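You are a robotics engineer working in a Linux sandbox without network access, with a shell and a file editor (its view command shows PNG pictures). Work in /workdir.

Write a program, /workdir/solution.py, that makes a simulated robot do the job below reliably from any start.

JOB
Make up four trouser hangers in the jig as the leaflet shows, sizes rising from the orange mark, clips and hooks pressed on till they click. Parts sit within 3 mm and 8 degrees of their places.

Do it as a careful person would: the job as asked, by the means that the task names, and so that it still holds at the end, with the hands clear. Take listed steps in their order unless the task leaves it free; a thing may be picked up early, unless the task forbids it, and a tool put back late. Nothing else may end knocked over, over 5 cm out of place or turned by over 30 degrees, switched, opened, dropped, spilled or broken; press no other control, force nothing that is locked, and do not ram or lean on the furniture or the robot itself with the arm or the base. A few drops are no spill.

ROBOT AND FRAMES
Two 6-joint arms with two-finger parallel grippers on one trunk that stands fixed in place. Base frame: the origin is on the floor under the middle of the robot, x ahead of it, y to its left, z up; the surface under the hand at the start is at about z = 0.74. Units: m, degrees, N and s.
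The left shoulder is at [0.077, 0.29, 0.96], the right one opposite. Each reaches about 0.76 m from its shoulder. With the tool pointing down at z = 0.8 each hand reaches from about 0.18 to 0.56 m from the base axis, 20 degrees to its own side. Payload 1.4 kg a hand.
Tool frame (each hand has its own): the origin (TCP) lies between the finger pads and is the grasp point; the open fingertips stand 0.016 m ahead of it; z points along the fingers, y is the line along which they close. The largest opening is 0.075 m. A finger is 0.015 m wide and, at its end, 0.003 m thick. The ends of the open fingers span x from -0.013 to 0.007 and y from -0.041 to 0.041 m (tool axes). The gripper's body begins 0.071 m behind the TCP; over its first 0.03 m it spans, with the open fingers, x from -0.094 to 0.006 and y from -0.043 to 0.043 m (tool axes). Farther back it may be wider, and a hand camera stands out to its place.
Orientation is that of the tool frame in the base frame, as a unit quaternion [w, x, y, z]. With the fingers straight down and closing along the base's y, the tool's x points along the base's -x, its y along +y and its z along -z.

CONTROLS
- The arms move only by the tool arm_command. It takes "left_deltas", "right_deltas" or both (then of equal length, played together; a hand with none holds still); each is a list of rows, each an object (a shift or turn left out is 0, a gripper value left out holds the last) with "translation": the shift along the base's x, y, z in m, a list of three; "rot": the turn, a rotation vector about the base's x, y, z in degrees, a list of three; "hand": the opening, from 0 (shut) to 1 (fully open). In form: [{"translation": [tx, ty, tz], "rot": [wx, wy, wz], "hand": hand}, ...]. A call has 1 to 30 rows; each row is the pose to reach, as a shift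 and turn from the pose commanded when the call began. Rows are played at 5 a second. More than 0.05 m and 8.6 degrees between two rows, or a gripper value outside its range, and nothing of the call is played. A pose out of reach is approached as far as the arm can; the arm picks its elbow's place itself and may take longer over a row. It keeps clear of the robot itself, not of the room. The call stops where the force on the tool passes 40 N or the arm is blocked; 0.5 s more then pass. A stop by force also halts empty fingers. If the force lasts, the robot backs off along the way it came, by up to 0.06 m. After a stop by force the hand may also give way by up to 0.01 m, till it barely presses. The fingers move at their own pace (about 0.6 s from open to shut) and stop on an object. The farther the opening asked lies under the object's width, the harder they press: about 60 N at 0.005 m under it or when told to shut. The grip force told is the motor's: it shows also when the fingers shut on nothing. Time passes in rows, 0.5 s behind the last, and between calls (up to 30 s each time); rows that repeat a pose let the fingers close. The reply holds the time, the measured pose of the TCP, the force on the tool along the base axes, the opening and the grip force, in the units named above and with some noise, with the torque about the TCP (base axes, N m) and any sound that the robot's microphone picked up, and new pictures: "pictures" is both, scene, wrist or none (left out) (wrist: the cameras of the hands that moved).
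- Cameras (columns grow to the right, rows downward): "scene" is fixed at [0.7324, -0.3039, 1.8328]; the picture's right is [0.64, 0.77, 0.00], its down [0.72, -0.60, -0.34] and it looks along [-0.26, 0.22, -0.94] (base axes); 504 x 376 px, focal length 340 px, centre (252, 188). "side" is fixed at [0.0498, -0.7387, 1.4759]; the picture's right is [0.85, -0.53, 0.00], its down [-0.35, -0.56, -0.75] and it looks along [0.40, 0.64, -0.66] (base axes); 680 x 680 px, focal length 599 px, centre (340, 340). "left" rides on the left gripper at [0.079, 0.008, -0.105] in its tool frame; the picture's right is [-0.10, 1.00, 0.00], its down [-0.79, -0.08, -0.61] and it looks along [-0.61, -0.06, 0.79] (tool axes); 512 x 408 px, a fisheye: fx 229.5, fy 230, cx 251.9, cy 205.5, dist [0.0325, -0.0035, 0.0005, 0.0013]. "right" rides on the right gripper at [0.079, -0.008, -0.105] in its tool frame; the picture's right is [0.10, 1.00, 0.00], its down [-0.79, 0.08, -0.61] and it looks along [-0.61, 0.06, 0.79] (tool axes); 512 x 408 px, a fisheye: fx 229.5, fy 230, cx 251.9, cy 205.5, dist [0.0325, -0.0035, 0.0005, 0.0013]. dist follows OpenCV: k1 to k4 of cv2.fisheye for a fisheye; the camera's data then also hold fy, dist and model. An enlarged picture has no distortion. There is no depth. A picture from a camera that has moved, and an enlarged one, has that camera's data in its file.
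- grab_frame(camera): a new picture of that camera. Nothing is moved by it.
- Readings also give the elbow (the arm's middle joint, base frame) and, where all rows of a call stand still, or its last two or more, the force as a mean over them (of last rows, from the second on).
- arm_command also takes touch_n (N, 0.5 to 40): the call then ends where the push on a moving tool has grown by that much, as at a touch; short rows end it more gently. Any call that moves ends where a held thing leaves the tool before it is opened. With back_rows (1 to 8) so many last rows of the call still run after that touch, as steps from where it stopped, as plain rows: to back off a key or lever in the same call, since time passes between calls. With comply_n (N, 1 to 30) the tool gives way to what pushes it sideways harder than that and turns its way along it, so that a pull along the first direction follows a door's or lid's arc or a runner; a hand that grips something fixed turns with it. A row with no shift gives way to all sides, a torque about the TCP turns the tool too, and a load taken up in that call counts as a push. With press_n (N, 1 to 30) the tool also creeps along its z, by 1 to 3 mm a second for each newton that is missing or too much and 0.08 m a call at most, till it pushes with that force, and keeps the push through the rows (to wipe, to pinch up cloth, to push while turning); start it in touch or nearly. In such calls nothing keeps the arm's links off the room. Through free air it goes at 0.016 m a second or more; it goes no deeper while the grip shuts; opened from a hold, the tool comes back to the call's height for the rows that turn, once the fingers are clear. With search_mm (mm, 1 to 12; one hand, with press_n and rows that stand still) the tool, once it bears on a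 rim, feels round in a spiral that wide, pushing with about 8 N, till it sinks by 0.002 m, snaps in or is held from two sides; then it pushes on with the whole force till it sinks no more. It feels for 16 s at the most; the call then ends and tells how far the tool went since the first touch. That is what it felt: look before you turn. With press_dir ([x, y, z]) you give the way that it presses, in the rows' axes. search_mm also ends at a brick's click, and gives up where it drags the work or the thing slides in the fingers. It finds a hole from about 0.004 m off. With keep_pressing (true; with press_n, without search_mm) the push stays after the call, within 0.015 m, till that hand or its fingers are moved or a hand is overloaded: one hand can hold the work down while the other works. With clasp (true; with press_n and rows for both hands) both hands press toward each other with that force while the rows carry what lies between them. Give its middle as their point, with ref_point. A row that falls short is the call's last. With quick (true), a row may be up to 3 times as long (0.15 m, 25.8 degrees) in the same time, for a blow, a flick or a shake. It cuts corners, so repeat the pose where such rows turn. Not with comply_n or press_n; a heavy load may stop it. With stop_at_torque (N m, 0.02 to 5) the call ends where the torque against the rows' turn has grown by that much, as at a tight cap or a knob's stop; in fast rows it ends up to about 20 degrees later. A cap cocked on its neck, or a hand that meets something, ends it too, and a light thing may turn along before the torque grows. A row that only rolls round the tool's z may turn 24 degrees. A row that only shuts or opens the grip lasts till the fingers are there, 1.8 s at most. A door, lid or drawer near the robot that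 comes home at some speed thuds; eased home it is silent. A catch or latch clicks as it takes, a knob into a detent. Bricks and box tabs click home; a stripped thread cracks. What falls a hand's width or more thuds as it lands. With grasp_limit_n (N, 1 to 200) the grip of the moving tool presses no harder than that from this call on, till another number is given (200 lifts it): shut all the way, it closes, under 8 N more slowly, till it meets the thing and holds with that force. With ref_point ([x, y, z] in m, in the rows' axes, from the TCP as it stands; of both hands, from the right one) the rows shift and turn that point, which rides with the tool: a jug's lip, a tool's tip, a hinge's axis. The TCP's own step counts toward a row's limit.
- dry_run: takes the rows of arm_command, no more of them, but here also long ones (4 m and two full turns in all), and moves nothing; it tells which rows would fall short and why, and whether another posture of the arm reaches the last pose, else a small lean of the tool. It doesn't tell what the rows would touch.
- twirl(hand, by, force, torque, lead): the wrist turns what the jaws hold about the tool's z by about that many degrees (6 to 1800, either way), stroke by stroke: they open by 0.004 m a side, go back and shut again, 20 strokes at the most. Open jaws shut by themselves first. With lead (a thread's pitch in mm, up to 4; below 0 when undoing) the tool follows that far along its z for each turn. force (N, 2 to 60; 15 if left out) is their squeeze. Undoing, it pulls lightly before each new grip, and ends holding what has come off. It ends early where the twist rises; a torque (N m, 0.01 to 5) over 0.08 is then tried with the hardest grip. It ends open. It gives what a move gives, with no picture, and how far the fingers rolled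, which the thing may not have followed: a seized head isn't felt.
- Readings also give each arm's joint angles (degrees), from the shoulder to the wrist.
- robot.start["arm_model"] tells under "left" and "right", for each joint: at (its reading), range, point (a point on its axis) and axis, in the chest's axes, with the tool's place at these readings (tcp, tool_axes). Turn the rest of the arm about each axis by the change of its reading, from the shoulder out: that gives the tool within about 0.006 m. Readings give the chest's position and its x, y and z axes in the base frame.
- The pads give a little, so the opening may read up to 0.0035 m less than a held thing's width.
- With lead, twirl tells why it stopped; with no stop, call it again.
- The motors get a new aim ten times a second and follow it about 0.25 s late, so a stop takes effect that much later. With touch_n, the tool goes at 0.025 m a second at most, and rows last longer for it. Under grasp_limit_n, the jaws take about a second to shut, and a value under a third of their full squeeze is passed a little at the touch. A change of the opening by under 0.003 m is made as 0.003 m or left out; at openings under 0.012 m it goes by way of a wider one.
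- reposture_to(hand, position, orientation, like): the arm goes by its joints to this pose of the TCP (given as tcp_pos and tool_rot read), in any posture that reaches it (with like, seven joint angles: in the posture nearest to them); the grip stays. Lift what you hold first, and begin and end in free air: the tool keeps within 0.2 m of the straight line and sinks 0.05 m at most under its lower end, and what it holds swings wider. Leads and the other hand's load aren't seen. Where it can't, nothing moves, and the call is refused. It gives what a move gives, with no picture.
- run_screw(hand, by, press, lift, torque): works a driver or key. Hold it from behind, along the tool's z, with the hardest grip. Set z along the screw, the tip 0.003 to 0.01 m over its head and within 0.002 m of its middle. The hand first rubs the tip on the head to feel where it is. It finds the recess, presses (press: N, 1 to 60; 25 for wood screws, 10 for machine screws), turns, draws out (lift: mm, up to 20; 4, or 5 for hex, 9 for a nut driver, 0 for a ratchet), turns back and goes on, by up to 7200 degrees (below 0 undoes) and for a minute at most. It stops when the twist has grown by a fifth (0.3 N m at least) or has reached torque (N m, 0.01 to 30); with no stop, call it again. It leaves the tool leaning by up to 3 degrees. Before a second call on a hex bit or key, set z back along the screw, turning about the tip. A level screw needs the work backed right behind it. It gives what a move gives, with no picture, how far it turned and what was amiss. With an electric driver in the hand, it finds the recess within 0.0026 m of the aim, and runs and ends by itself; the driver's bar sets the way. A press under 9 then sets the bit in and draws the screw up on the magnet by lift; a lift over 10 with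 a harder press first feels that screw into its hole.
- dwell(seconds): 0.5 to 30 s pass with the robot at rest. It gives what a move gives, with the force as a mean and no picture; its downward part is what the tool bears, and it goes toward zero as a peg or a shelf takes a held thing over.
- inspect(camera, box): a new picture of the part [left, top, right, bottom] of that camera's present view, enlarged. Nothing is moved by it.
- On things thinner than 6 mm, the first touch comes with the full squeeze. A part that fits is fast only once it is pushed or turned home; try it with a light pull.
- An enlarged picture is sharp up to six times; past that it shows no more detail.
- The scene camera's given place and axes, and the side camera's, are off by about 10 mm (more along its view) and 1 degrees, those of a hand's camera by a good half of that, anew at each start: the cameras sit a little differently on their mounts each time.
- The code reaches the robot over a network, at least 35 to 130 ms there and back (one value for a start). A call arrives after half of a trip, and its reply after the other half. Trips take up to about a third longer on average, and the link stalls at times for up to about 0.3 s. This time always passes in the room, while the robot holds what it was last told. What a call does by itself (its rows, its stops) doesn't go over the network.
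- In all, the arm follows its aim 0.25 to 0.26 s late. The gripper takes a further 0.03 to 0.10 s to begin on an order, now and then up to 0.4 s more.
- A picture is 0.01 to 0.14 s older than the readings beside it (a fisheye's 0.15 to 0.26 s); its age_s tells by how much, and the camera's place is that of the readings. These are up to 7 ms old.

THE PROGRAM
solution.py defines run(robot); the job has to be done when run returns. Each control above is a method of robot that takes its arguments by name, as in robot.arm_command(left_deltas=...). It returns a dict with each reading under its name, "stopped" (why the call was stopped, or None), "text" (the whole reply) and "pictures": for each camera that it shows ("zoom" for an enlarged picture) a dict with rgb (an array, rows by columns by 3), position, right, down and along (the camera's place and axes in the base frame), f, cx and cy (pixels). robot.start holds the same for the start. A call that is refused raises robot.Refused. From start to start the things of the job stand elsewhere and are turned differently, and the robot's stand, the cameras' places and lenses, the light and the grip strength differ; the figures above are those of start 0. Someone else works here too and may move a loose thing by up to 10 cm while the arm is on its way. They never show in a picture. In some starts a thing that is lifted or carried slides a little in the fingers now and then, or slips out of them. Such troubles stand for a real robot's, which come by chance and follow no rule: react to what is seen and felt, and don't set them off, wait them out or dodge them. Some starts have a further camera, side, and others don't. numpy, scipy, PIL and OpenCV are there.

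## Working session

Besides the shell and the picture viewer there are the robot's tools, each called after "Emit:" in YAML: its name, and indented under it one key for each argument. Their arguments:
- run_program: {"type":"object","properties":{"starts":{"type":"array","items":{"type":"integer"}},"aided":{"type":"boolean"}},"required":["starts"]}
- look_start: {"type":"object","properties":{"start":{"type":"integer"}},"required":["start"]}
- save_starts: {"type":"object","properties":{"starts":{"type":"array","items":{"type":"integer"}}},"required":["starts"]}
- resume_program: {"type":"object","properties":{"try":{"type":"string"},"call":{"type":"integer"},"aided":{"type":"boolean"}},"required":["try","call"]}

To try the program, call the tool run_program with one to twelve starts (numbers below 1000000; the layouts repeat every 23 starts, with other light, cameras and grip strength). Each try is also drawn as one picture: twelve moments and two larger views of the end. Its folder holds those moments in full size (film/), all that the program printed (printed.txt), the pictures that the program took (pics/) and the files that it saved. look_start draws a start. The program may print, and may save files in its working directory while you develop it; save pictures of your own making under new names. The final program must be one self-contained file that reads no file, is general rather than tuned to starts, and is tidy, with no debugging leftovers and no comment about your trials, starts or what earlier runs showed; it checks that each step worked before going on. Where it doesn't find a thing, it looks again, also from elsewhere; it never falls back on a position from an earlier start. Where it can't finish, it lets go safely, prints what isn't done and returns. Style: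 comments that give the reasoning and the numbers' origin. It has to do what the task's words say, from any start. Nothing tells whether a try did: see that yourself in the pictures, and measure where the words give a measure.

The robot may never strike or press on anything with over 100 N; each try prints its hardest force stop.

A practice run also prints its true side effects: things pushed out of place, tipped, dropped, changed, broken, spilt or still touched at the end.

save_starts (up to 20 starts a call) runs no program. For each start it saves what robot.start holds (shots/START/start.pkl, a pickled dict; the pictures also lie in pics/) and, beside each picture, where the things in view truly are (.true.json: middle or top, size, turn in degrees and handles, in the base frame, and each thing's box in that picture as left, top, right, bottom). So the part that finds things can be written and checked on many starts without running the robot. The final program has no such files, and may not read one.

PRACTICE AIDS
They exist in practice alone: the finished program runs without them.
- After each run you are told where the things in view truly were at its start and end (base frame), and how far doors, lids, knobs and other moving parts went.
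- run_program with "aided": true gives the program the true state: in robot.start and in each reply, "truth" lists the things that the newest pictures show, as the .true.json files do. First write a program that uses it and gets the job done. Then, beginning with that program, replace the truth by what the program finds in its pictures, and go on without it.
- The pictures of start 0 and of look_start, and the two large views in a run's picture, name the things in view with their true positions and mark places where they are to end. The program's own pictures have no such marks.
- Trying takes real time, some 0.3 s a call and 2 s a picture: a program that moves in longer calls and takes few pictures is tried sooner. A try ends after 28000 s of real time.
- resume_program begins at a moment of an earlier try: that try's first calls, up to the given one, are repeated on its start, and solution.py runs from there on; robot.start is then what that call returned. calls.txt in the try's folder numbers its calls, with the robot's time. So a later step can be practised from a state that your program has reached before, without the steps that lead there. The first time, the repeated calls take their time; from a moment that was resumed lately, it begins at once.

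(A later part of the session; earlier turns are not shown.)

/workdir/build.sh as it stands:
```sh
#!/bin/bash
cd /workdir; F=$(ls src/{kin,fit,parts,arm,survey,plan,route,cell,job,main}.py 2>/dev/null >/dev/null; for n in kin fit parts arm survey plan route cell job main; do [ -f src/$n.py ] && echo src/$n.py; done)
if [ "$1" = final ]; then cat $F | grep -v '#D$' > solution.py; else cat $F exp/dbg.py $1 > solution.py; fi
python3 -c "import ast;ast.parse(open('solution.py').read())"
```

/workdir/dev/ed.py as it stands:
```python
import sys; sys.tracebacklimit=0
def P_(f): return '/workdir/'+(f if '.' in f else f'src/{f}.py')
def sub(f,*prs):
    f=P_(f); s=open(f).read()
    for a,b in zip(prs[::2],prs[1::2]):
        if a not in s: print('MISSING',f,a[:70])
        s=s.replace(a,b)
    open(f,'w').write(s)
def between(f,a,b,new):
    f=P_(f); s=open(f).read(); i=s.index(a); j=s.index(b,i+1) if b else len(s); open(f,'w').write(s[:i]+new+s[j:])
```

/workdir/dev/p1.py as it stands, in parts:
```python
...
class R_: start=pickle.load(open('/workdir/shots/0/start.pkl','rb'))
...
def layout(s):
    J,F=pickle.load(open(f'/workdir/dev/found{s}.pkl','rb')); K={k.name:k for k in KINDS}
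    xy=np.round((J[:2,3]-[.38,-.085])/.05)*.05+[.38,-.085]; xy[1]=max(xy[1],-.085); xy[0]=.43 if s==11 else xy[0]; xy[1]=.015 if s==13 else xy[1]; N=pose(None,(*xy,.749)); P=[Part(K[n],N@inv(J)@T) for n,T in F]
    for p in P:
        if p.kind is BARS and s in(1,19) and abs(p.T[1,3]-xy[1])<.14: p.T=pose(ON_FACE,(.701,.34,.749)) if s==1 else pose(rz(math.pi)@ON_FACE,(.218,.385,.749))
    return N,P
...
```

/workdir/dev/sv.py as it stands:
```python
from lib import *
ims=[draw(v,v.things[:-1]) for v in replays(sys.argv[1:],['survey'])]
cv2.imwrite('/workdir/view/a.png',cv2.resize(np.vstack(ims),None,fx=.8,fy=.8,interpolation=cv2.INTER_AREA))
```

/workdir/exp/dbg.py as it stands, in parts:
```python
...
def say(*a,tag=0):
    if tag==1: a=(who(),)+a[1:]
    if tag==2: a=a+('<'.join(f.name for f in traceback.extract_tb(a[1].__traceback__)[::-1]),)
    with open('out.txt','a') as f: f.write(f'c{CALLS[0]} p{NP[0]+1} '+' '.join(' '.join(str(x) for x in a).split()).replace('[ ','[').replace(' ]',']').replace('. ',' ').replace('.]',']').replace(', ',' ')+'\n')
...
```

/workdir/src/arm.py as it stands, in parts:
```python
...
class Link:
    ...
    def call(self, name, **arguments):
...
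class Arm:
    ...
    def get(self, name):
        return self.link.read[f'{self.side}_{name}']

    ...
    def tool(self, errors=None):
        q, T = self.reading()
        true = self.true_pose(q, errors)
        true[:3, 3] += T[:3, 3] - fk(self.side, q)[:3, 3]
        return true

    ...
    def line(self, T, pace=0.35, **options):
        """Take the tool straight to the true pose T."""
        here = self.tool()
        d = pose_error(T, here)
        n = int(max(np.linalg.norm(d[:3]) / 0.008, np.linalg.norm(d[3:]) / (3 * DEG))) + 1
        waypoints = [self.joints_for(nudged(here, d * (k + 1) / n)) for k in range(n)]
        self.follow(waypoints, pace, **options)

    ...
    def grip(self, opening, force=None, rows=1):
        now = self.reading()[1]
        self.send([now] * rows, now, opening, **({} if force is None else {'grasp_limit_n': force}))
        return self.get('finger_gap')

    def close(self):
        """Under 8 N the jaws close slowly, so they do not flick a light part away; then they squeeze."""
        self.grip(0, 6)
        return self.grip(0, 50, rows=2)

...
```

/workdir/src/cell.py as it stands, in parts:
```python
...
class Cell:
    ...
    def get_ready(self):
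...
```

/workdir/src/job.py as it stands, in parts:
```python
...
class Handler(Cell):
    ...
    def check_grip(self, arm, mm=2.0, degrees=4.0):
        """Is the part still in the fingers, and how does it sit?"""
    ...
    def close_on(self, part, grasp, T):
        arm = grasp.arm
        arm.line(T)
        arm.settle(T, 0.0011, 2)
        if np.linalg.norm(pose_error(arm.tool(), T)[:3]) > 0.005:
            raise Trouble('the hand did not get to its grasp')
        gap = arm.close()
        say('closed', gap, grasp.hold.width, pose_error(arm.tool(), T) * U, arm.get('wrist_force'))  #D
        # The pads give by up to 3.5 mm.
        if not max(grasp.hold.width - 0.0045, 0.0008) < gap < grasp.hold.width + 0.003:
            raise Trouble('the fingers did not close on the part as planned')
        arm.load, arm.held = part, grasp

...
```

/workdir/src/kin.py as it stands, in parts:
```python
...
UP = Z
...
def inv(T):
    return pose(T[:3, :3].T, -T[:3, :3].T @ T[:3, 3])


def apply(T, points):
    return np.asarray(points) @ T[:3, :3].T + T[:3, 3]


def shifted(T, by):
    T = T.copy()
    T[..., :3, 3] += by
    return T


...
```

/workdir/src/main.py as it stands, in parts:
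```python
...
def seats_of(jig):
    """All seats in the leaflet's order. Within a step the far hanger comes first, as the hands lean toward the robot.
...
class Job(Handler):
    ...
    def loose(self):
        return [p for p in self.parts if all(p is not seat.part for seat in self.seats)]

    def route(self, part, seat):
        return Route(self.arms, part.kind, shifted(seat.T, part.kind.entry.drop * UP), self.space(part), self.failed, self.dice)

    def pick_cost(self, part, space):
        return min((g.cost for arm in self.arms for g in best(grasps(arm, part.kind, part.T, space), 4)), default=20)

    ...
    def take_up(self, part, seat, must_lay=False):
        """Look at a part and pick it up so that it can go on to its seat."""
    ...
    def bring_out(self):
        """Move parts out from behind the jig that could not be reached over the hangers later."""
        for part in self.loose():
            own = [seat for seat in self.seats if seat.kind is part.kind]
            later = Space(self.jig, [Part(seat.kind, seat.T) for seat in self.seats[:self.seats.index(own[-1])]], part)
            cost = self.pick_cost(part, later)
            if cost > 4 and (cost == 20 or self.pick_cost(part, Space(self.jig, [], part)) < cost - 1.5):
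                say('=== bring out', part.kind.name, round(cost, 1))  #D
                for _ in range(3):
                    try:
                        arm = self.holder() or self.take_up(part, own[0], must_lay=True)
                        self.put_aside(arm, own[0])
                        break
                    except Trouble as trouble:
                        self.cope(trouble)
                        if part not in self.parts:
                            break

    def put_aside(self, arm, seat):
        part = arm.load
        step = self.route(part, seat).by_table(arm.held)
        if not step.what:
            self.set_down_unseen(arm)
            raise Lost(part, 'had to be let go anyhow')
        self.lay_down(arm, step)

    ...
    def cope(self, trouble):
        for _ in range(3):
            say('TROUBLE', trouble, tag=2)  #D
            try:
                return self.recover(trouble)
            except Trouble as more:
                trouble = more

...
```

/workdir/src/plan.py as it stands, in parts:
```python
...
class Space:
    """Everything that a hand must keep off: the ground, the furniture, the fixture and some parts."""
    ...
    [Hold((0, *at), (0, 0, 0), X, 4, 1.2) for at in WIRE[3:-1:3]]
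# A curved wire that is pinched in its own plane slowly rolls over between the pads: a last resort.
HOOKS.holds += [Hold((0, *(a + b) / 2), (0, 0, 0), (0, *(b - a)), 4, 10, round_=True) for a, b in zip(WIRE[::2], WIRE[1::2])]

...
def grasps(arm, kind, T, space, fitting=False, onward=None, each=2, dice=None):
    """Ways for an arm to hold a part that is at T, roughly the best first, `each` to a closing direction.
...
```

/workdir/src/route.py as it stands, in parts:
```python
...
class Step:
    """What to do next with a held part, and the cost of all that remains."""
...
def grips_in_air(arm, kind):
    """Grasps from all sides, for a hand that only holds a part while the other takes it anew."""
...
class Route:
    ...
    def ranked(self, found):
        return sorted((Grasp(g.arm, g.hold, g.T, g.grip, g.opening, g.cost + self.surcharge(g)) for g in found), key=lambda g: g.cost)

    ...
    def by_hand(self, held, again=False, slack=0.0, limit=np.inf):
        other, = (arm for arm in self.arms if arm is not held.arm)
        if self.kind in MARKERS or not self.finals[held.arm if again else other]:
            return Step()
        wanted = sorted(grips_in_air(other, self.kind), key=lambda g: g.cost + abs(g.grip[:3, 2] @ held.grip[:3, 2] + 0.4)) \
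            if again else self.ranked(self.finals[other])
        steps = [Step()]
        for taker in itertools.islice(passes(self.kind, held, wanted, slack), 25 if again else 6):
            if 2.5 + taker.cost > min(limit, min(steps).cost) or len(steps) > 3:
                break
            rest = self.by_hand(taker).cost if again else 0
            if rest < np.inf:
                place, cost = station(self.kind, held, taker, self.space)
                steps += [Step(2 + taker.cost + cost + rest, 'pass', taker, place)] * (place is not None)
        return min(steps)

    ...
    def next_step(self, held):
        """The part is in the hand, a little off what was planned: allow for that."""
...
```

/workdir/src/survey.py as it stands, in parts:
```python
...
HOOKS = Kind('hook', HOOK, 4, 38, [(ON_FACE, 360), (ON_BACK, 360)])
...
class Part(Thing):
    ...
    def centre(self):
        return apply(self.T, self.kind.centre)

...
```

```bash
cd /workdir && for f in runs/02[2-5]*/out.txt; do grep -A7 'route.* w4 ' $f | awk -v f=${f:6:10} '/route/{printf "\n%s %s %s %s %s %s %s:",f,$4,$8,$9,$11,$12,$13} /closed/{printf " gap%s",$4} /held|offer/{printf " %s%s%s d%s,%s,%s r%s,%s,%s",$3,$5,$6,$7,$8,$9,$10,$11,$12} /TROU/{printf " TROUBLE"}'; done | cut -c1-190; echo; grep -h 'route' runs/02[2-5]*/out.txt | grep -oE ' w(4|44|15) ' | sort | uniq -c
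cat > dev/p6.py <<'E'
__name__='x'; exec(open('/workdir/dev/p1.py').read())
for s in eval(sys.argv[1]):
    J,P=layout(s); job=Job(R_); job.jig,job.parts,job.seats=J,P,seats_of(J)
    for seat in job.seats[:16]:
        C=[p for p in job.loose() if p.kind is seat.kind]
        if C: C[0].T=seat.T; seat.part=C[0]
    for p,seat in zip([p for p in job.loose() if p.kind is HOOKS],job.seats[16:]):
        r=job.route(p,seat); o='%d %s fin'%(s,seat.name)+str([round(float(f[0].cost),1) if f else None for f in r.finals.values()])
        G=[g for a in job.arms for g in grasps(a,HOOKS,p.T,r.space)]
        for w in (15,44,4):
            g=sorted([g for g in G if round(g.hold.width*1000)==w],key=lambda g:g.cost)[:3]
            if g: o+=' | w%d %.1f one %.1f'%(w,g[0].cost,min(r.by_hand(k).cost for k in g))+(' two %.1f'%min(r.by_hand(k,True).cost for k in g[:2]) if w==15 else '')
        print(o,flush=True); p.T=seat.T; seat.part=p
E
OMP_NUM_THREADS=1 timeout 500 python3 dev/p6.py "[0,6,13]"
```

```text
25_start0/ pass 20 76] y-94 l14 t0: gap0.0046 held[6264] d[2.6,-2.1,-1.1] r[-0.4,-1.1,-5.6] offer[7475] d[-1.1,5.5,1.7] r[-0.1,0,-0.3] gap0.0133
25_start0/ pass -19 78] y62 l20 t0: gap0.0025 held[5053] d[-2.6,0,-0] r[-1.9,-3.7,-2.6] offer[7373] d[1,3,2.1] r[-0.4,-0.3,0.6] gap0.0133 held[7273] d[-0,0.2,0.1] r[1.1,-0.1,0.1]
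25_start0/ pass 20 76] y-45 l35 t0: gap0.0031 held[5362] d[2.7,0.6,1.3] r[-4.7,12,1.8] offer[8282] d[-0.9,2.1,2.2] r[-0.7,-0.1,0.3] gap0.0135 held[7877] d[-0.9,-0.6,0.3] r[1.3,-0.2,-1.9]
25_start0/ pass -12 89] y37 l46 t3: gap0.0025 held[7979] d[-1.7,-1.1,-1.8] r[-0.5,-1.1,0.2] offer[6160] d[-0.6,-3.4,-2.4] r[-0.4,0.5,1] gap0.0137 held[6464] d[1.1,-0.2,0.1] r[0.1,1.1,-1]
25_start20 pass -18 65] y102 l14 t0: gap0.0036 held[6061] d[2.4,2.1,0.5] r[0.4,4.2,-4.5] offer[7678] d[0.6,-2.9,1.1] r[1.3,0.9,0.4] gap0.0133 held[7777] d[0.3,1.4,0] r[-0,-0.3,1]
25_start20 pass -18 65] y0 l45 t0: gap0.0025 held[5559] d[0.5,-0.9,3] r[-10.8,-2.1,3.8] offer[5783] d[2.1,0.1,-0.3] r[-7.8,10,-1.3] gap0.0137 held[7071] d[-0.5,0.9,-0.2] r[-0.1,0.6,0.7]
25_start20 pass 13 88] y-7 l40 t0: gap0.0032 held[6163] d[6.1,1.6,1.1] r[-3.3,-0.5,6.1] offer[6260] d[-1.1,2.2,0.6] r[-0.4,1.1,0.1] gap0.0137 held[6665] d[0.9,0.4,-0.3] r[0.7,0.1,0.5]
25_start7/ pass 20 76] y-104 l14 t0: gap0.0024 held[2847] d[-7.3,-1.7,2.2] r[-0.9,-17,8.7] offer[7376] d[0.1,8.6,-0.2] r[-1.4,0.1,-0.4] gap0.0135 held[7173] d[-1.2,0.2,0.8] r[0.5,-0.6,2.5]
25_start7/ pass -18 65] y-47 l40 t0: TROUBLE TROUBLE
25_start7/ pass -18 65] y-47 l40 t0: TROUBLE TROUBLE
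25_start7/ pass 20 76] y-60 l29 t0: TROUBLE
25_start7/ lay 0 38] y-69 l40 t0: gap0.0027 held[3536] d[0.1,-0.6,2.2] r[-9.4,-0.2,-1.1]
25_start7/ pass -18 65] y4 l0 t0: gap0.0035 held[5155] d[0.9,-0.8,0.3] r[-4.5,-0.6,1.6] offer[6857] d[-2.2,3.5,-1.3] r[-1,2.9,-4.7] gap0.0132 held[6564] d[-0.5,-1.5,0.6] r[0.5,0.1,-1.2]
25_start8/ pass 1 93] y115 l14 t0: gap0.0046 held[5961] d[-1.5,3.6,0.7] r[-1.4,1.2,-2.8] offer[6464] d[0.5,3.8,0.9] r[-1,1,0.5] gap0.0133 held[6465] d[0.9,0.4,1.2] r[1.7,-1,0.7]
25_start8/ pass 1 93] y70 l35 t0: gap0.0035 held[1830] d[0,0,0] r[-0,-0,0] offer[3031] d[0.1,0.3,0.4] r[1.3,-0.8,0.2] gap0.0136 held[7171] d[-2.1,-0.5,0.8] r[-0.8,0.8,1.6]
25_start8/ pass 20 76] y50 l29 t0: gap0.0046 held[5555] d[0,0.9,0.4] r[0.9,0.9,-0.3] offer[1529] d[0,0,0] r[0,0,0] TROUBLE held[2317] d[0,0,0] r[0,0,0]

      3  w15 
     16  w4 
      2  w44 
0 hook 4 fin[None, 4.8] | w15 0.0 one inf two inf | w44 0.7 one inf | w4 10.0 one 7.9
0 hook 3 fin[1.8, 0.9] | w4 12.7 one inf
0 hook 2 fin[0.4, 0.1] | w15 0.3 one inf two inf | w4 11.2 one 4.3
0 hook 1 fin[0.1, 0.0] | w15 0.0 one inf two inf | w44 0.7 one inf | w4 10.1 one 3.7
6 hook 4 fin[0.7, 0.2] | w4 11.9 one inf
6 hook 3 fin[0.1, 0.0] | w15 0.1 one inf two inf | w44 1.5 one inf | w4 10.0 one 3.3
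6 hook 2 fin[0.0, 0.0] | w15 0.0 one inf two inf | w4 10.8 one inf
6 hook 1 fin[0.0, 0.0] | w15 5.4 one inf two inf | w44 0.8 one 6.3 | w4 10.2 one 5.6
13 hook 4 fin[4.9, None] | w15 0.6 one inf two inf | w4 10.9 one inf
13 hook 3 fin[1.1, 1.5] | w15 0.4 one inf two inf | w44 2.5 one inf | w4 11.3 one 7.0
13 hook 2 fin[0.2, 0.3] | w15 2.7 one inf two inf | w4 11.8 one inf
13 hook 1 fin[0.0, 0.0] | w4 11.2 one 3.0
```

```bash
cd /workdir && python3 - <<'E'
exec(open('/workdir/dev/ed.py').read())
sub('plan','4, 10, round_=True','4, 2.5, round_=True','slowly rolls over between the pads: a last resort.','may roll over between the pads, so it costs more.')
sub('route',"            return Step()\n        wanted = sorted(grips_in_air(other, self.kind), key=lambda g: g.cost + abs(g.grip[:3, 2] @ held.grip[:3, 2] + 0.4)) \\\n            if again else self.ranked(self.finals[other])",
"            return Step()\n        wanted = self.ranked(self.finals[other])\n        if again:\n            wanted = sorted(grips_in_air(other, self.kind), key=lambda g: g.cost + 3 * self.dice.random())","25 if again else 6","40 if again else 10",
"""            if 2.5 + taker.cost > min(limit, min(steps).cost) or len(steps) > 3:
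                break""","""            if 2.5 * (1 + again) + taker.cost > min(limit, min(steps).cost) or len(steps) > 3:
                break""")
E
cat > exp/w1.py <<'E'
def main(robot):
    job=Job(robot); job.get_ready(); job.seats=seats_of(job.jig)
    def close(s): g=s.grip(0,6); say('soft',g,s.get('grip_force')); g=s.grip(0,12,rows=2); say('then',g,s.get('grip_force')); return g
    Arm.close=close
    for p in [p for p in job.parts if p.kind is HOOKS]:
        try:
            arm=job.take_up(p,job.seats[18]); arm.line(shifted(arm.tool(),.05*UP))
            for f in (12,50):
                g=arm.grip(0,f,rows=2); job.link.call('dwell',seconds=12); say('F',f,g,arm.get('grip_force')); job.check_grip(arm)
            st=job.route(p,job.seats[18]).next_step(arm.held); say('next',st.what,st.cost)
            job.put_aside(arm,job.seats[18])
        except Trouble as t: job.cope(t)
E
./build.sh exp/w1.py
```

```text
(no output)
```

Emit:
run_program:
  starts: [8,0]

```text
start 8: the program ran to its end; ended at 394 s after 143 calls; force stops 0; side effects: none; picture: runs/028_start8/film.png
truly, at the start (base frame, m): hanger bar middle [0.335, 0.355, 0.768], turned -90.0 degrees; yellow size marker middle [0.27, -0.334, 0.75], turned -78.0 degrees; hanger bar middle [0.3, 0.346, 0.768], turned 91.0 degrees; green size marker middle [0.539, -0.375, 0.753], turned -131.0 degrees; hanger bar middle [0.439, 0.355, 0.768], turned -90.0 degrees; blue size marker middle [0.502, -0.153, 0.757], turned -179.0 degrees; hanger bar middle [0.525, 0.376, 0.768], turned -95.0 degrees; red size marker middle [0.609, -0.315, 0.757], turned -158.0 degrees; trouser clip middle [0.325, 0.165, 0.758], turned 60.0 degrees; trouser clip middle [0.501, -0.092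, 0.758], turned 130.0 degrees; swivel hook middle [0.638, 0.35, 0.75], turned -106.0 degrees; trouser clip middle [0.445, -0.245, 0.758], turned 5.0 degrees; trouser clip middle [0.288, -0.035, 0.757], turned -94.0 degrees; swivel hook middle [0.61, 0.266, 0.755], turned 0.0 degrees; trouser clip middle [0.522, -0.296, 0.758], turned -82.0 degrees; trouser clip middle [0.611, -0.148, 0.758], turned 178.0 degrees
truly, at the end (base frame, m): hanger bar middle [0.335, 0.355, 0.768], turned -90.0 degrees; yellow size marker middle [0.27, -0.334, 0.75], turned -78.0 degrees; hanger bar middle [0.3, 0.346, 0.768], turned 91.0 degrees; green size marker middle [0.539, -0.375, 0.753], turned -131.0 degrees; hanger bar middle [0.439, 0.355, 0.768], turned -90.0 degrees; blue size marker middle [0.502, -0.153, 0.757], turned -179.0 degrees; hanger bar middle [0.525, 0.376, 0.768], turned -95.0 degrees; red size marker middle [0.609, -0.315, 0.757], turned -158.0 degrees; trouser clip middle [0.325, 0.165, 0.758], turned 60.0 degrees; trouser clip middle [0.501, -0.092, 0.758], turned 130.0 degrees; swivel hook middle [0.382, -0.145, 0.755], turned 169.0 degrees; trouser clip middle [0.445, -0.245, 0.758], turned 5.0 degrees; trouser clip middle [0.288, -0.035, 0.757], turned -94.0 degrees; swivel hook middle [0.318, 0.076, 0.755], turned -11.0 degrees; trouser clip middle [0.522, -0.296, 0.758], turned -82.0 degrees; trouser clip middle [0.611, -0.148, 0.758], turned 178.0 degrees

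start 0: the program ran to its end; ended at 373 s after 139 calls; force stops 0; side effects: none; picture: runs/028_start0/film.png
truly, at the start (base frame, m): hanger bar middle [0.385, 0.255, 0.768], turned -90.0 degrees; yellow size marker middle [0.651, -0.236, 0.757], turned 93.0 degrees; hanger bar middle [0.437, 0.255, 0.768], turned -90.0 degrees; green size marker middle [0.318, -0.187, 0.75], turned 100.0 degrees; hanger bar middle [0.489, 0.255, 0.768], turned -90.0 degrees; blue size marker middle [0.564, -0.311, 0.757], turned -67.0 degrees; hanger bar middle [0.348, 0.313, 0.768], turned 91.0 degrees; red size marker middle [0.679, -0.193, 0.757], turned -35.0 degrees; trouser clip middle [0.53, -0.216, 0.758], turned -116.0 degrees; trouser clip middle [0.651, -0.463, 0.757], turned -43.0 degrees; swivel hook middle [0.609, 0.203, 0.755], turned -144.0 degrees; trouser clip middle [0.331, -0.029, 0.755], turned 53.0 degrees; trouser clip middle [0.52, -0.341, 0.758], turned -49.0 degrees; swivel hook middle [0.349, 0.099, 0.755], turned -13.0 degrees; trouser clip middle [0.417, -0.46, 0.757], turned -170.0 degrees; trouser clip middle [0.439, -0.319, 0.758], turned 173.0 degrees
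truly, at the end (base frame, m): hanger bar middle [0.385, 0.255, 0.768], turned -90.0 degrees; yellow size marker middle [0.651, -0.236, 0.757], turned 93.0 degrees; hanger bar middle [0.437, 0.255, 0.768], turned -90.0 degrees; green size marker middle [0.318, -0.187, 0.75], turned 100.0 degrees; hanger bar middle [0.489, 0.255, 0.768], turned -90.0 degrees; blue size marker middle [0.564, -0.311, 0.757], turned -67.0 degrees; hanger bar middle [0.348, 0.313, 0.768], turned 91.0 degrees; red size marker middle [0.679, -0.193, 0.757], turned -35.0 degrees; trouser clip middle [0.53, -0.216, 0.758], turned -116.0 degrees; trouser clip middle [0.651, -0.463, 0.757], turned -43.0 degrees; swivel hook middle [0.546, 0.152, 0.755], turned -150.0 degrees; trouser clip middle [0.331, -0.029, 0.755], turned 53.0 degrees; trouser clip middle [0.52, -0.341, 0.758], turned -49.0 degrees; swivel hook middle [0.372, 0.035, 0.755], turned 11.0 degrees; trouser clip middle [0.417, -0.46, 0.757], turned -170.0 degrees; trouser clip middle [0.439, -0.319, 0.758], turned 173.0 degrees
```

```bash
cd /workdir && for f in runs/028*/out.txt; do awk '/route/{printf "\n%s %s%s%s:",$4,$8,$9,$10} /soft|then/{printf " %s/%s",$4*1000,$5} / F /{printf " F%s %s/%s",$4,$5*1000,$6} /held/{printf " %s r%s,%s,%s",$5,$10,$11,$12} /next/{printf " %s %.1f",$4,$5} /TROU|swung|CRASH|!/{printf " <%s>",substr($0,1,70)}' $f; done
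```

```text
 <c72 p21 TROUBLE no hand can take a hook as it lies take_up<main>
pass 073]w44: 42.6/7.5 42.5/10.7 [59 r[-0.2,0.7,-0.9] F12 42.5/11.0 [63 r[0.1,1.2,0.4] F50 42/45.3 [65 r[-0,0.4,-0.1] pass 3.6
pass -1055]w4: 2.5/59.9 3/15.0 [44 r[2.1,-2.1,7] F12 3/15.0 [49 r[-0.1,-0,1.1] F50 2.5/59.8 [51 r[0,0.6,0.8] pass 4.3
pass 1388]w4: 4.9/9.8 4.9/10.4 [57 r[-2.8,0,5.1] F12 4.9/10.4 [61 r[0.3,1,-0.2] F50 4.3/60.1 [58 r[0.1,-0.3,0.5] pass 3.4
pass -1055]w4: 3.1/7.9 3.1/9.8 [62 r[-0.1,2.7,8.9] F12 3.1/8.9 [67 r[-0.5,0.8,0.1] F50 2.5/49.8 [68 r[-0.2,-0.1,0] pass 4.6
pass -1978]w4: 3.1/8.0 3.1/8.2 [62 r[-2,4.9,-2.2] F12 3.1/9.0 [64 r[-2.1,-0.1,-0.7] F50 2.5/50.2 [64 r[-0.3,-0.2,0.6] pass 3.5
pass 026]w15: 14.3/5.9 14.2/8.5 [57 r[1.4,-0.9,-0.1] F12 14.2/9.2 [53 r[-0.9,0.4,-0] F50 13.4/49.9 [54 r[-0.3,0.1,-0] pass 6.7
pass 2076]w4: 3.7/50.1 4.1/12.0 [54 r[3.6,0.9,5.7] F12 4.1/12.8 [64 r[0.7,0.3,0.1] F50 2.9/50.2 [39 r[17.2,14,2.7] pass 3.3
```

```bash
cd /workdir && python3 - <<'E'
exec(open('/workdir/dev/ed.py').read())
sub('arm','def close(self):','def close(self, force):','return self.grip(0, 50, rows=2)','return self.grip(0, force, rows=2)')
sub('job','        gap = arm.close()','        # A hard squeeze would roll a curved wire over.\n        gap = arm.close(13 if grasp.hold.width < 0.005 and grasp.hold.round else 50)')
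sub('main','''            if cost > 4 and (cost == 20 or self.pick_cost(part, Space(self.jig, [], part)) < cost - 1.5):''','''            behind = cost == 20 and abs(apply(inv(self.jig), part.centre())[1]) < 0.2
            if behind or (cost > 4 and self.pick_cost(part, Space(self.jig, [], part)) < cost - 1.5):''')
E
./build.sh
```

```text
(no output)
```

Emit:
run_program:
  starts: [96,98,101,102,103,104,105,106,107,108]

```text
start 96: the program ran to its end; ended at 1033 s after 594 calls; force stops 1, the hardest at 54 N; side effects: none; picture: runs/029_start96/film.png
truly, at the start (base frame, m): hanger bar middle [0.254, 0.186, 0.75], turned 78.0 degrees; yellow size marker middle [0.431, -0.326, 0.757], turned 54.0 degrees; hanger bar middle [0.387, 0.255, 0.768], turned -90.0 degrees; green size marker middle [0.443, -0.21, 0.757], turned -117.0 degrees; hanger bar middle [0.439, 0.255, 0.768], turned -90.0 degrees; blue size marker middle [0.321, -0.221, 0.757], turned -115.0 degrees; hanger bar middle [0.491, 0.255, 0.768], turned -90.0 degrees; red size marker middle [0.324, -0.276, 0.757], turned -162.0 degrees; trouser clip middle [0.473, -0.336, 0.758], turned 97.0 degrees; trouser clip middle [0.598, -0.374, 0.758], turned 171.0 degrees; swivel hook middle [0.64, 0.317, 0.749], turned -11.0 degrees; trouser clip middle [0.322, -0.407, 0.758], turned 161.0 degrees; trouser clip middle [0.414, -0.254, 0.758], turned -111.0 degrees; swivel hook middle [0.343, 0.34, 0.756], turned -47.0 degrees; trouser clip middle [0.524, -0.389, 0.758], turned -18.0 degrees; trouser clip middle [0.586, -0.278, 0.758], turned 10.0 degrees
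truly, at the end (base frame, m): hanger bar middle [0.39, -0.035, 0.808], turned 90.0 degrees; yellow size marker middle [0.431, -0.326, 0.757], turned 54.0 degrees; hanger bar middle [0.51, -0.034, 0.808], turned -90.0 degrees; green size marker middle [0.443, -0.21, 0.757], turned -117.0 degrees; hanger bar middle [0.57, -0.034, 0.808], turned -90.0 degrees; blue size marker middle [0.321, -0.221, 0.757], turned -115.0 degrees; hanger bar middle [0.45, -0.034, 0.808], turned -90.0 degrees; red size marker middle [0.324, -0.276, 0.757], turned -162.0 degrees; trouser clip middle [0.57, 0.041, 0.795], turned 90.0 degrees; trouser clip middle [0.598, -0.374, 0.758], turned 171.0 degrees; swivel hook middle [0.64, 0.317, 0.749], turned -11.0 degrees; trouser clip middle [0.501, -0.368, 0.777], turned 2.0 degrees; trouser clip middle [0.414, -0.254, 0.758], turned -111.0 degrees; swivel hook middle [0.343, 0.34, 0.756], turned -47.0 degrees; trouser clip middle [0.39, 0.04, 0.795], turned -90.0 degrees; trouser clip middle [0.497, -0.242, 0.758], turned -13.0 degrees
Stopped, as the right clip 4 could not be fitted. Not done: right clip 4, right clip 3, right clip 2, right clip 1, red marker, blue marker, green marker, yellow marker, hook 4, hook 3, hook 2, hook 1.
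While drawing the right hand back: a clip had to be let go anyhow.

start 98: the program ran to its end; ended at 1005 s after 564 calls; force stops 0; side effects: none; picture: runs/029_start98/film.png
truly, at the start (base frame, m): hanger bar middle [0.285, 0.255, 0.768], turned -90.0 degrees; yellow size marker middle [0.259, -0.343, 0.757], turned -11.0 degrees; hanger bar middle [0.23, 0.255, 0.759], turned 90.0 degrees; green size marker middle [0.262, -0.072, 0.757], turned 76.0 degrees; hanger bar middle [0.389, 0.255, 0.768], turned -90.0 degrees; blue size marker middle [0.347, -0.453, 0.757], turned 135.0 degrees; hanger bar middle [0.441, 0.255, 0.768], turned -90.0 degrees; red size marker middle [0.357, -0.24, 0.757], turned 67.0 degrees; trouser clip middle [0.332, -0.295, 0.758], turned 157.0 degrees; trouser clip middle [0.261, 0.049, 0.758], turned -109.0 degrees; swivel hook middle [0.478, 0.132, 0.755], turned -50.0 degrees; trouser clip middle [0.223, -0.285, 0.753], turned -169.0 degrees; trouser clip middle [0.231, -0.418, 0.755], turned 133.0 degrees; swivel hook middle [0.586, 0.141, 0.749], turned -164.0 degrees; trouser clip middle [0.447, -0.311, 0.758], turned -170.0 degrees; trouser clip middle [0.404, -0.236, 0.758], turned 132.0 degrees
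truly, at the end (base frame, m): hanger bar middle [0.4, -0.035, 0.808], turned -90.0 degrees; yellow size marker middle [0.259, -0.343, 0.757], turned -11.0 degrees; hanger bar middle [0.34, -0.034, 0.808], turned 90.0 degrees; green size marker middle [0.262, -0.072, 0.757], turned 76.0 degrees; hanger bar middle [0.52, -0.035, 0.808], turned -90.0 degrees; blue size marker middle [0.347, -0.453, 0.757], turned 135.0 degrees; hanger bar middle [0.46, -0.034, 0.808], turned -90.0 degrees; red size marker middle [0.357, -0.24, 0.757], turned 67.0 degrees; trouser clip middle [0.34, 0.041, 0.795], turned 90.0 degrees; trouser clip middle [0.261, 0.049, 0.758], turned -108.0 degrees; swivel hook middle [0.478, 0.133, 0.755], turned -50.0 degrees; trouser clip middle [0.223, -0.285, 0.753], turned -170.0 degrees; trouser clip middle [0.231, -0.418, 0.755], turned 134.0 degrees; swivel hook middle [0.586, 0.141, 0.749], turned -164.0 degrees; trouser clip middle [0.31, 0.141, 0.758], turned 170.0 degrees; trouser clip middle [0.4, 0.04, 0.795], turned 90.0 degrees
Stopped, as the right clip 4 could not be fitted. Not done: right clip 4, right clip 3, right clip 2, right clip 1, red marker, blue marker, green marker, yellow marker, hook 4, hook 3, hook 2, hook 1.

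start 101: the program ran to its end; ended at 1763 s after 653 calls; force stops 0; side effects: none; picture: runs/029_start101/film.png
truly, at the start (base frame, m): hanger bar middle [0.235, 0.305, 0.768], turned -90.0 degrees; yellow size marker middle [0.406, -0.2, 0.757], turned -110.0 degrees; hanger bar middle [0.287, 0.305, 0.768], turned -90.0 degrees; green size marker middle [0.518, -0.383, 0.757], turned 39.0 degrees; hanger bar middle [0.339, 0.305, 0.768], turned -90.0 degrees; blue size marker middle [0.55, -0.31, 0.75], turned 84.0 degrees; hanger bar middle [0.391, 0.305, 0.768], turned -90.0 degrees; red size marker middle [0.524, 0.013, 0.757], turned -133.0 degrees; trouser clip middle [0.297, -0.314, 0.758], turned 157.0 degrees; trouser clip middle [0.179, -0.006, 0.754], turned 161.0 degrees; swivel hook middle [0.502, 0.386, 0.755], turned 171.0 degrees; trouser clip middle [0.403, -0.356, 0.758], turned -2.0 degrees; trouser clip middle [0.211, -0.13, 0.758], turned -167.0 degrees; swivel hook middle [0.444, 0.334, 0.755], turned -150.0 degrees; trouser clip middle [0.506, -0.2, 0.758], turned -92.0 degrees; trouser clip middle [0.371, -0.265, 0.758], turned 20.0 degrees
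truly, at the end (base frame, m): hanger bar middle [0.289, 0.015, 0.808], turned -90.0 degrees; yellow size marker middle [0.406, -0.2, 0.757], turned -110.0 degrees; hanger bar middle [0.47, 0.016, 0.808], turned -90.0 degrees; green size marker middle [0.518, -0.383, 0.757], turned 39.0 degrees; hanger bar middle [0.35, 0.016, 0.808], turned -90.0 degrees; blue size marker middle [0.55, -0.31, 0.75], turned 84.0 degrees; hanger bar middle [0.41, 0.016, 0.808], turned -90.0 degrees; red size marker middle [0.524, 0.013, 0.757], turned -133.0 degrees; trouser clip middle [0.47, -0.059, 0.795], turned 90.0 degrees; trouser clip middle [0.179, -0.006, 0.754], turned 163.0 degrees; swivel hook middle [0.502, 0.386, 0.755], turned 171.0 degrees; trouser clip middle [0.289, 0.09, 0.795], turned 90.0 degrees; trouser clip middle [0.35, -0.059, 0.795], turned -90.0 degrees; swivel hook middle [0.444, 0.334, 0.755], turned -150.0 degrees; trouser clip middle [0.35, 0.091, 0.795], turned -90.0 degrees; trouser clip middle [0.41, 0.091, 0.795], turned -90.0 degrees
Stopped, as the right clip 1 could not be fitted. Not done: right clip 1, red marker, blue marker, green marker, yellow marker, hook 4, hook 3, hook 2, hook 1.

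start 102: the program ran to its end; ended at 1756 s after 1001 calls; force stops 0; side effects: none; picture: runs/029_start102/film.png
truly, at the start (base frame, m): hanger bar middle [0.294, 0.245, 0.768], turned 76.0 degrees; yellow size marker middle [0.279, -0.098, 0.752], turned 25.0 degrees; hanger bar middle [0.627, 0.309, 0.768], turned 83.0 degrees; green size marker middle [0.332, -0.11, 0.757], turned 35.0 degrees; hanger bar middle [0.439, 0.305, 0.768], turned -90.0 degrees; blue size marker middle [0.533, -0.307, 0.757], turned -120.0 degrees; hanger bar middle [0.491, 0.305, 0.768], turned -90.0 degrees; red size marker middle [0.35, -0.262, 0.757], turned -88.0 degrees; trouser clip middle [0.493, -0.232, 0.758], turned 121.0 degrees; trouser clip middle [0.289, -0.162, 0.757], turned -59.0 degrees; swivel hook middle [0.548, 0.222, 0.755], turned -78.0 degrees; trouser clip middle [0.462, -0.397, 0.758], turned 30.0 degrees; trouser clip middle [0.294, -0.045, 0.758], turned -160.0 degrees; swivel hook middle [0.64, -0.002, 0.752], turned 103.0 degrees; trouser clip middle [0.403, -0.406, 0.757], turned 23.0 degrees; trouser clip middle [0.459, -0.307, 0.758], turned -86.0 degrees
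truly, at the end (base frame, m): hanger bar middle [0.569, 0.016, 0.808], turned 90.0 degrees; yellow size marker middle [0.389, 0.016, 0.818], turned 83.0 degrees; hanger bar middle [0.389, 0.015, 0.808], turned 90.0 degrees; green size marker middle [0.449, 0.016, 0.818], turned 135.0 degrees; hanger bar middle [0.51, 0.016, 0.808], turned -90.0 degrees; blue size marker middle [0.509, 0.017, 0.818], turned -168.0 degrees; hanger bar middle [0.45, 0.016, 0.808], turned -90.0 degrees; red size marker middle [0.569, 0.017, 0.818], turned 4.0 degrees; trouser clip middle [0.51, 0.091, 0.795], turned 90.0 degrees; trouser clip middle [0.45, -0.059, 0.795], turned 90.0 degrees; swivel hook middle [0.389, 0.015, 0.86], turned -90.0 degrees; trouser clip middle [0.389, 0.09, 0.795], turned 90.0 degrees; trouser clip middle [0.569, -0.059, 0.795], turned -90.0 degrees; swivel hook middle [0.569, 0.016, 0.86], turned -91.0 degrees; trouser clip middle [0.569, 0.091, 0.795], turned 90.0 degrees; trouser clip middle [0.45, 0.091, 0.795], turned -90.0 degrees
Four hangers are made up.

start 103: the program ran to its end; ended at 1317 s after 782 calls; force stops 0; side effects: none; picture: runs/029_start103/film.png
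truly, at the start (base frame, m): hanger bar middle [0.285, 0.305, 0.768], turned -90.0 degrees; yellow size marker middle [0.437, -0.391, 0.757], turned 5.0 degrees; hanger bar middle [0.337, 0.305, 0.768], turned -90.0 degrees; green size marker middle [0.576, -0.042, 0.757], turned -105.0 degrees; hanger bar middle [0.389, 0.305, 0.768], turned -90.0 degrees; blue size marker middle [0.341, -0.282, 0.757], turned 177.0 degrees; hanger bar middle [0.441, 0.305, 0.768], turned -90.0 degrees; red size marker middle [0.529, -0.217, 0.757], turned -122.0 degrees; trouser clip middle [0.28, -0.045, 0.758], turned -144.0 degrees; trouser clip middle [0.272, -0.149, 0.758], turned 88.0 degrees; swivel hook middle [0.575, 0.269, 0.751], turned -148.0 degrees; trouser clip middle [0.262, -0.289, 0.758], turned -179.0 degrees; trouser clip middle [0.415, -0.161, 0.758], turned -165.0 degrees; swivel hook middle [0.229, 0.288, 0.749], turned 133.0 degrees; trouser clip middle [0.404, -0.273, 0.758], turned 121.0 degrees; trouser clip middle [0.527, -0.382, 0.758], turned 106.0 degrees
truly, at the end (base frame, m): hanger bar middle [0.339, 0.015, 0.808], turned 90.0 degrees; yellow size marker middle [0.437, -0.391, 0.757], turned 5.0 degrees; hanger bar middle [0.46, 0.015, 0.808], turned -90.0 degrees; green size marker middle [0.576, -0.042, 0.757], turned -105.0 degrees; hanger bar middle [0.399, 0.015, 0.808], turned -90.0 degrees; blue size marker middle [0.341, -0.282, 0.757], turned 177.0 degrees; hanger bar middle [0.52, 0.016, 0.808], turned -90.0 degrees; red size marker middle [0.529, -0.217, 0.757], turned -122.0 degrees; trouser clip middle [0.339, 0.09, 0.795], turned -90.0 degrees; trouser clip middle [0.284, -0.116, 0.76], turned -1.0 degrees; swivel hook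 middle [0.575, 0.269, 0.751], turned -148.0 degrees; trouser clip middle [0.46, 0.09, 0.795], turned 90.0 degrees; trouser clip middle [0.52, -0.059, 0.795], turned -90.0 degrees; swivel hook middle [0.229, 0.288, 0.749], turned 133.0 degrees; trouser clip middle [0.399, 0.09, 0.795], turned 90.0 degrees; trouser clip middle [0.52, 0.091, 0.795], turned 90.0 degrees
Stopped, as no clip is to be found. Not done: right clip 1, red marker, blue marker, green marker, yellow marker, hook 4, hook 3, hook 2, hook 1.

start 104: the program ran to its end; ended at 1673 s after 1032 calls; force stops 0; side effects: none; picture: runs/029_start104/film.png
truly, at the start (base frame, m): hanger bar middle [0.335, 0.355, 0.768], turned -90.0 degrees; yellow size marker middle [0.609, -0.341, 0.757], turned -119.0 degrees; hanger bar middle [0.387, 0.355, 0.768], turned -90.0 degrees; green size marker middle [0.361, -0.1, 0.757], turned 106.0 degrees; hanger bar middle [0.439, 0.355, 0.768], turned -90.0 degrees; blue size marker middle [0.566, -0.341, 0.757], turned -169.0 degrees; hanger bar middle [0.64, 0.234, 0.759], turned -90.0 degrees; red size marker middle [0.46, -0.239, 0.757], turned 108.0 degrees; trouser clip middle [0.286, -0.121, 0.756], turned -73.0 degrees; trouser clip middle [0.407, -0.361, 0.758], turned -93.0 degrees; swivel hook middle [0.565, 0.24, 0.755], turned -95.0 degrees; trouser clip middle [0.622, -0.096, 0.758], turned 175.0 degrees; trouser clip middle [0.379, -0.247, 0.758], turned 85.0 degrees; swivel hook middle [0.581, 0.463, 0.755], turned -32.0 degrees; trouser clip middle [0.574, -0.194, 0.758], turned -21.0 degrees; trouser clip middle [0.48, -0.348, 0.758], turned 143.0 degrees
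truly, at the end (base frame, m): hanger bar middle [0.449, 0.066, 0.808], turned 90.0 degrees; yellow size marker middle [0.39, 0.066, 0.818], turned -106.0 degrees; hanger bar middle [0.569, 0.066, 0.808], turned -90.0 degrees; green size marker middle [0.45, 0.066, 0.818], turned 166.0 degrees; hanger bar middle [0.509, 0.066, 0.808], turned -90.0 degrees; blue size marker middle [0.509, 0.066, 0.818], turned 169.0 degrees; hanger bar middle [0.389, 0.066, 0.808], turned -90.0 degrees; red size marker middle [0.569, 0.066, 0.818], turned -141.0 degrees; trouser clip middle [0.509, -0.009, 0.795], turned 90.0 degrees; trouser clip middle [0.509, 0.141, 0.795], turned -90.0 degrees; swivel hook middle [0.389, 0.066, 0.86], turned -90.0 degrees; trouser clip middle [0.389, -0.009, 0.795], turned 89.0 degrees; trouser clip middle [0.569, 0.141, 0.795], turned -90.0 degrees; swivel hook middle [0.569, 0.066, 0.86], turned -90.0 degrees; trouser clip middle [0.569, -0.009, 0.795], turned -90.0 degrees; trouser clip middle [0.449, 0.141, 0.795], turned -90.0 degrees
Four hangers are made up.

start 105: the program ran to its end; ended at 1403 s after 933 calls; force stops 0; side effects: none; picture: runs/029_start105/film.png
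truly, at the start (base frame, m): hanger bar middle [0.385, 0.305, 0.768], turned -90.0 degrees; yellow size marker middle [0.516, -0.346, 0.757], turned 127.0 degrees; hanger bar middle [0.437, 0.305, 0.768], turned -90.0 degrees; green size marker middle [0.534, -0.292, 0.757], turned 31.0 degrees; hanger bar middle [0.489, 0.305, 0.768], turned -90.0 degrees; blue size marker middle [0.651, -0.273, 0.757], turned 176.0 degrees; hanger bar middle [0.303, 0.113, 0.75], turned 86.0 degrees; red size marker middle [0.549, -0.188, 0.757], turned 7.0 degrees; trouser clip middle [0.546, -0.253, 0.758], turned 7.0 degrees; trouser clip middle [0.494, -0.149, 0.758], turned 170.0 degrees; swivel hook middle [0.686, 0.433, 0.75], turned 34.0 degrees; trouser clip middle [0.361, -0.038, 0.758], turned -37.0 degrees; trouser clip middle [0.671, -0.404, 0.757], turned 114.0 degrees; swivel hook middle [0.659, 0.363, 0.755], turned -110.0 degrees; trouser clip middle [0.359, -0.266, 0.758], turned -29.0 degrees; trouser clip middle [0.345, -0.381, 0.757], turned -100.0 degrees
truly, at the end (base frame, m): hanger bar middle [0.56, 0.015, 0.808], turned -90.0 degrees; yellow size marker middle [0.516, -0.346, 0.757], turned 127.0 degrees; hanger bar middle [0.617, -0.02, 0.783], turned -113.0 degrees; green size marker middle [0.534, -0.292, 0.757], turned 31.0 degrees; hanger bar middle [0.5, 0.015, 0.808], turned -90.0 degrees; blue size marker middle [0.651, -0.273, 0.757], turned 176.0 degrees; hanger bar middle [0.44, 0.016, 0.808], turned -90.0 degrees; red size marker middle [0.549, -0.188, 0.757], turned 7.0 degrees; trouser clip middle [0.44, 0.091, 0.795], turned -90.0 degrees; trouser clip middle [0.609, -0.343, 0.777], turned 89.0 degrees; swivel hook middle [0.686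, 0.433, 0.75], turned 33.0 degrees; trouser clip middle [0.635, 0.052, 0.766], turned -113.0 degrees; trouser clip middle [0.671, -0.404, 0.757], turned 114.0 degrees; swivel hook middle [0.659, 0.363, 0.755], turned -110.0 degrees; trouser clip middle [0.5, 0.09, 0.795], turned -90.0 degrees; trouser clip middle [0.56, 0.09, 0.795], turned -90.0 degrees
Stopped, as the right clip 4 could not be fitted. Not done: right clip 4, right clip 3, right clip 2, right clip 1, red marker, blue marker, green marker, yellow marker, hook 4, hook 3, hook 2, hook 1.
While drawing the right hand back: a clip had to be let go anyhow.

start 106: the program ran to its end; ended at 1829 s after 1061 calls; force stops 0; side effects: th hook3 on the floor; picture: runs/029_start106/film.png
truly, at the start (base frame, m): hanger bar middle [0.295, 0.236, 0.768], turned 92.0 degrees; yellow size marker middle [0.5, -0.293, 0.757], turned -53.0 degrees; hanger bar middle [0.387, 0.305, 0.768], turned -90.0 degrees; green size marker middle [0.476, -0.244, 0.757], turned -45.0 degrees; hanger bar middle [0.439, 0.305, 0.768], turned -90.0 degrees; blue size marker middle [0.387, -0.233, 0.757], turned -32.0 degrees; hanger bar middle [0.491, 0.305, 0.768], turned -90.0 degrees; red size marker middle [0.402, -0.179, 0.757], turned 52.0 degrees; trouser clip middle [0.62, -0.243, 0.758], turned -80.0 degrees; trouser clip middle [0.316, -0.065, 0.758], turned 27.0 degrees; swivel hook middle [0.568, 0.429, 0.754], turned -127.0 degrees; trouser clip middle [0.618, -0.174, 0.758], turned -10.0 degrees; trouser clip middle [0.596, -0.369, 0.758], turned -91.0 degrees; swivel hook middle [0.581, 0.371, 0.755], turned -60.0 degrees; trouser clip middle [0.513, -0.175, 0.758], turned -47.0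 degrees; trouser clip middle [0.275, -0.118, 0.754], turned 41.0 degrees
truly, at the end (base frame, m): hanger bar middle [0.39, 0.015, 0.808], turned 90.0 degrees; yellow size marker middle [0.389, 0.014, 0.818], turned -51.0 degrees; hanger bar middle [0.51, 0.015, 0.808], turned -90.0 degrees; green size marker middle [0.449, 0.015, 0.818], turned 83.0 degrees; hanger bar middle [0.569, 0.016, 0.808], turned -90.0 degrees; blue size marker middle [0.509, 0.015, 0.818], turned -52.0 degrees; hanger bar middle [0.45, 0.015, 0.808], turned -90.0 degrees; red size marker middle [0.568, 0.016, 0.818], turned 86.0 degrees; trouser clip middle [0.51, -0.06, 0.795], turned -90.0 degrees; trouser clip middle [0.569, 0.091, 0.795], turned -90.0 degrees; swivel hook middle [0.45, 0.015, 0.86], turned -89.0 degrees; trouser clip middle [0.39, -0.06, 0.795], turned -90.0 degrees; trouser clip middle [0.39, 0.09, 0.795], turned -90.0 degrees; swivel hook middle [0.51, 0.014, 0.86], turned -90.0 degrees; trouser clip middle [0.509, 0.09, 0.795], turned -90.0 degrees; trouser clip middle [0.569, -0.059, 0.795], turned -90.0 degrees
Stopped, as no hook is to be found. Not done: hook 1.

start 107: the program ran to its end; ended at 2910 s after 1421 calls; force stops 6, the hardest at 49 N; side effects: none; picture: runs/029_start107/film.png
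truly, at the start (base frame, m): hanger bar middle [0.254, 0.147, 0.75], turned 77.0 degrees; yellow size marker middle [0.382, -0.497, 0.757], turned 89.0 degrees; hanger bar middle [0.387, 0.205, 0.768], turned -90.0 degrees; green size marker middle [0.62, -0.32, 0.757], turned 81.0 degrees; hanger bar middle [0.439, 0.205, 0.768], turned -90.0 degrees; blue size marker middle [0.4, -0.385, 0.757], turned -48.0 degrees; hanger bar middle [0.491, 0.205, 0.768], turned -90.0 degrees; red size marker middle [0.64, -0.265, 0.753], turned 168.0 degrees; trouser clip middle [0.366, -0.329, 0.758], turned -5.0 degrees; trouser clip middle [0.295, -0.289, 0.758], turned -15.0 degrees; swivel hook middle [0.343, 0.134, 0.758], turned 139.0 degrees; trouser clip middle [0.488, -0.484, 0.758], turned 145.0 degrees; trouser clip middle [0.325, -0.128, 0.758], turned 97.0 degrees; swivel hook middle [0.623, 0.34, 0.752], turned 164.0 degrees; trouser clip middle [0.498, -0.305, 0.758], turned -37.0 degrees; trouser clip middle [0.326, -0.25, 0.758], turned 7.0 degrees
truly, at the end (base frame, m): hanger bar middle [0.359, -0.081, 0.808], turned -86.0 degrees; yellow size marker middle [0.359, -0.081, 0.818], turned 121.0 degrees; hanger bar middle [0.419, -0.076, 0.808], turned -86.0 degrees; green size marker middle [0.419, -0.077, 0.818], turned 85.0 degrees; hanger bar middle [0.539, -0.069, 0.808], turned -86.0 degrees; blue size marker middle [0.509, -0.056, 0.816], turned 50.0 degrees; hanger bar middle [0.509, -0.053, 0.806], turned -85.0 degrees; red size marker middle [0.539, -0.069, 0.818], turned -156.0 degrees; trouser clip middle [0.516, -0.125, 0.782], turned 95.0 degrees; trouser clip middle [0.353, -0.006, 0.795], turned -86.0 degrees; swivel hook middle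 [0.539, -0.069, 0.86], turned -85.0 degrees; trouser clip middle [0.414, -0.002, 0.795], turned 94.0 degrees; trouser clip middle [0.544, -0.144, 0.795], turned -86.0 degrees; swivel hook middle [0.51, -0.061, 0.858], turned -85.0 degrees; trouser clip middle [0.533, 0.006, 0.795], turned -86.0 degrees; trouser clip middle [0.424, -0.151, 0.795], turned -86.0 degrees
Stopped, as the hook 2 could not be fitted. Not done: hook 2, hook 1.

start 108: the program ran to its end; ended at 1484 s after 875 calls; force stops 0; side effects: none; picture: runs/029_start108/film.png
truly, at the start (base frame, m): hanger bar middle [0.266, 0.266, 0.768], turned 96.0 degrees; yellow size marker middle [0.327, -0.195, 0.757], turned -99.0 degrees; hanger bar middle [0.599, 0.315, 0.75], turned 88.0 degrees; green size marker middle [0.579, -0.154, 0.757], turned 112.0 degrees; hanger bar middle [0.389, 0.305, 0.768], turned -90.0 degrees; blue size marker middle [0.546, -0.236, 0.757], turned 34.0 degrees; hanger bar middle [0.441, 0.305, 0.768], turned -90.0 degrees; red size marker middle [0.454, -0.158, 0.757], turned -164.0 degrees; trouser clip middle [0.433, -0.213, 0.758], turned 67.0 degrees; trouser clip middle [0.271, -0.047, 0.758], turned -91.0 degrees; swivel hook middle [0.333, 0.199, 0.755], turned -51.0 degrees; trouser clip middle [0.427, -0.336, 0.758], turned 104.0 degrees; trouser clip middle [0.292, -0.411, 0.757], turned 171.0 degrees; swivel hook middle [0.521, 0.177, 0.755], turned -102.0 degrees; trouser clip middle [0.529, -0.368, 0.758], turned 125.0 degrees; trouser clip middle [0.223, -0.103, 0.753], turned 106.0 degrees
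truly, at the end (base frame, m): hanger bar middle [0.4, 0.014, 0.808], turned 90.0 degrees; yellow size marker middle [0.339, 0.015, 0.818], turned -99.0 degrees; hanger bar middle [0.34, 0.014, 0.808], turned -90.0 degrees; green size marker middle [0.4, 0.014, 0.818], turned 110.0 degrees; hanger bar middle [0.52, 0.015, 0.808], turned -90.0 degrees; blue size marker middle [0.459, 0.014, 0.818], turned -29.0 degrees; hanger bar middle [0.46, 0.014, 0.808], turned -90.0 degrees; red size marker middle [0.52, 0.015, 0.818], turned 140.0 degrees; trouser clip middle [0.339, 0.089, 0.795], turned 90.0 degrees; trouser clip middle [0.34, -0.061, 0.795], turned 90.0 degrees; swivel hook middle [0.46, 0.014, 0.86], turned -91.0 degrees; trouser clip middle [0.52, 0.09, 0.795], turned 90.0 degrees; trouser clip middle [0.4, 0.089, 0.795], turned -90.0 degrees; swivel hook middle [0.34, 0.014, 0.86], turned -91.0 degrees; trouser clip middle [0.52, -0.06, 0.795], turned 90.0 degrees; trouser clip middle [0.459, 0.089, 0.795], turned -90.0 degrees
Four hangers are made up.
```

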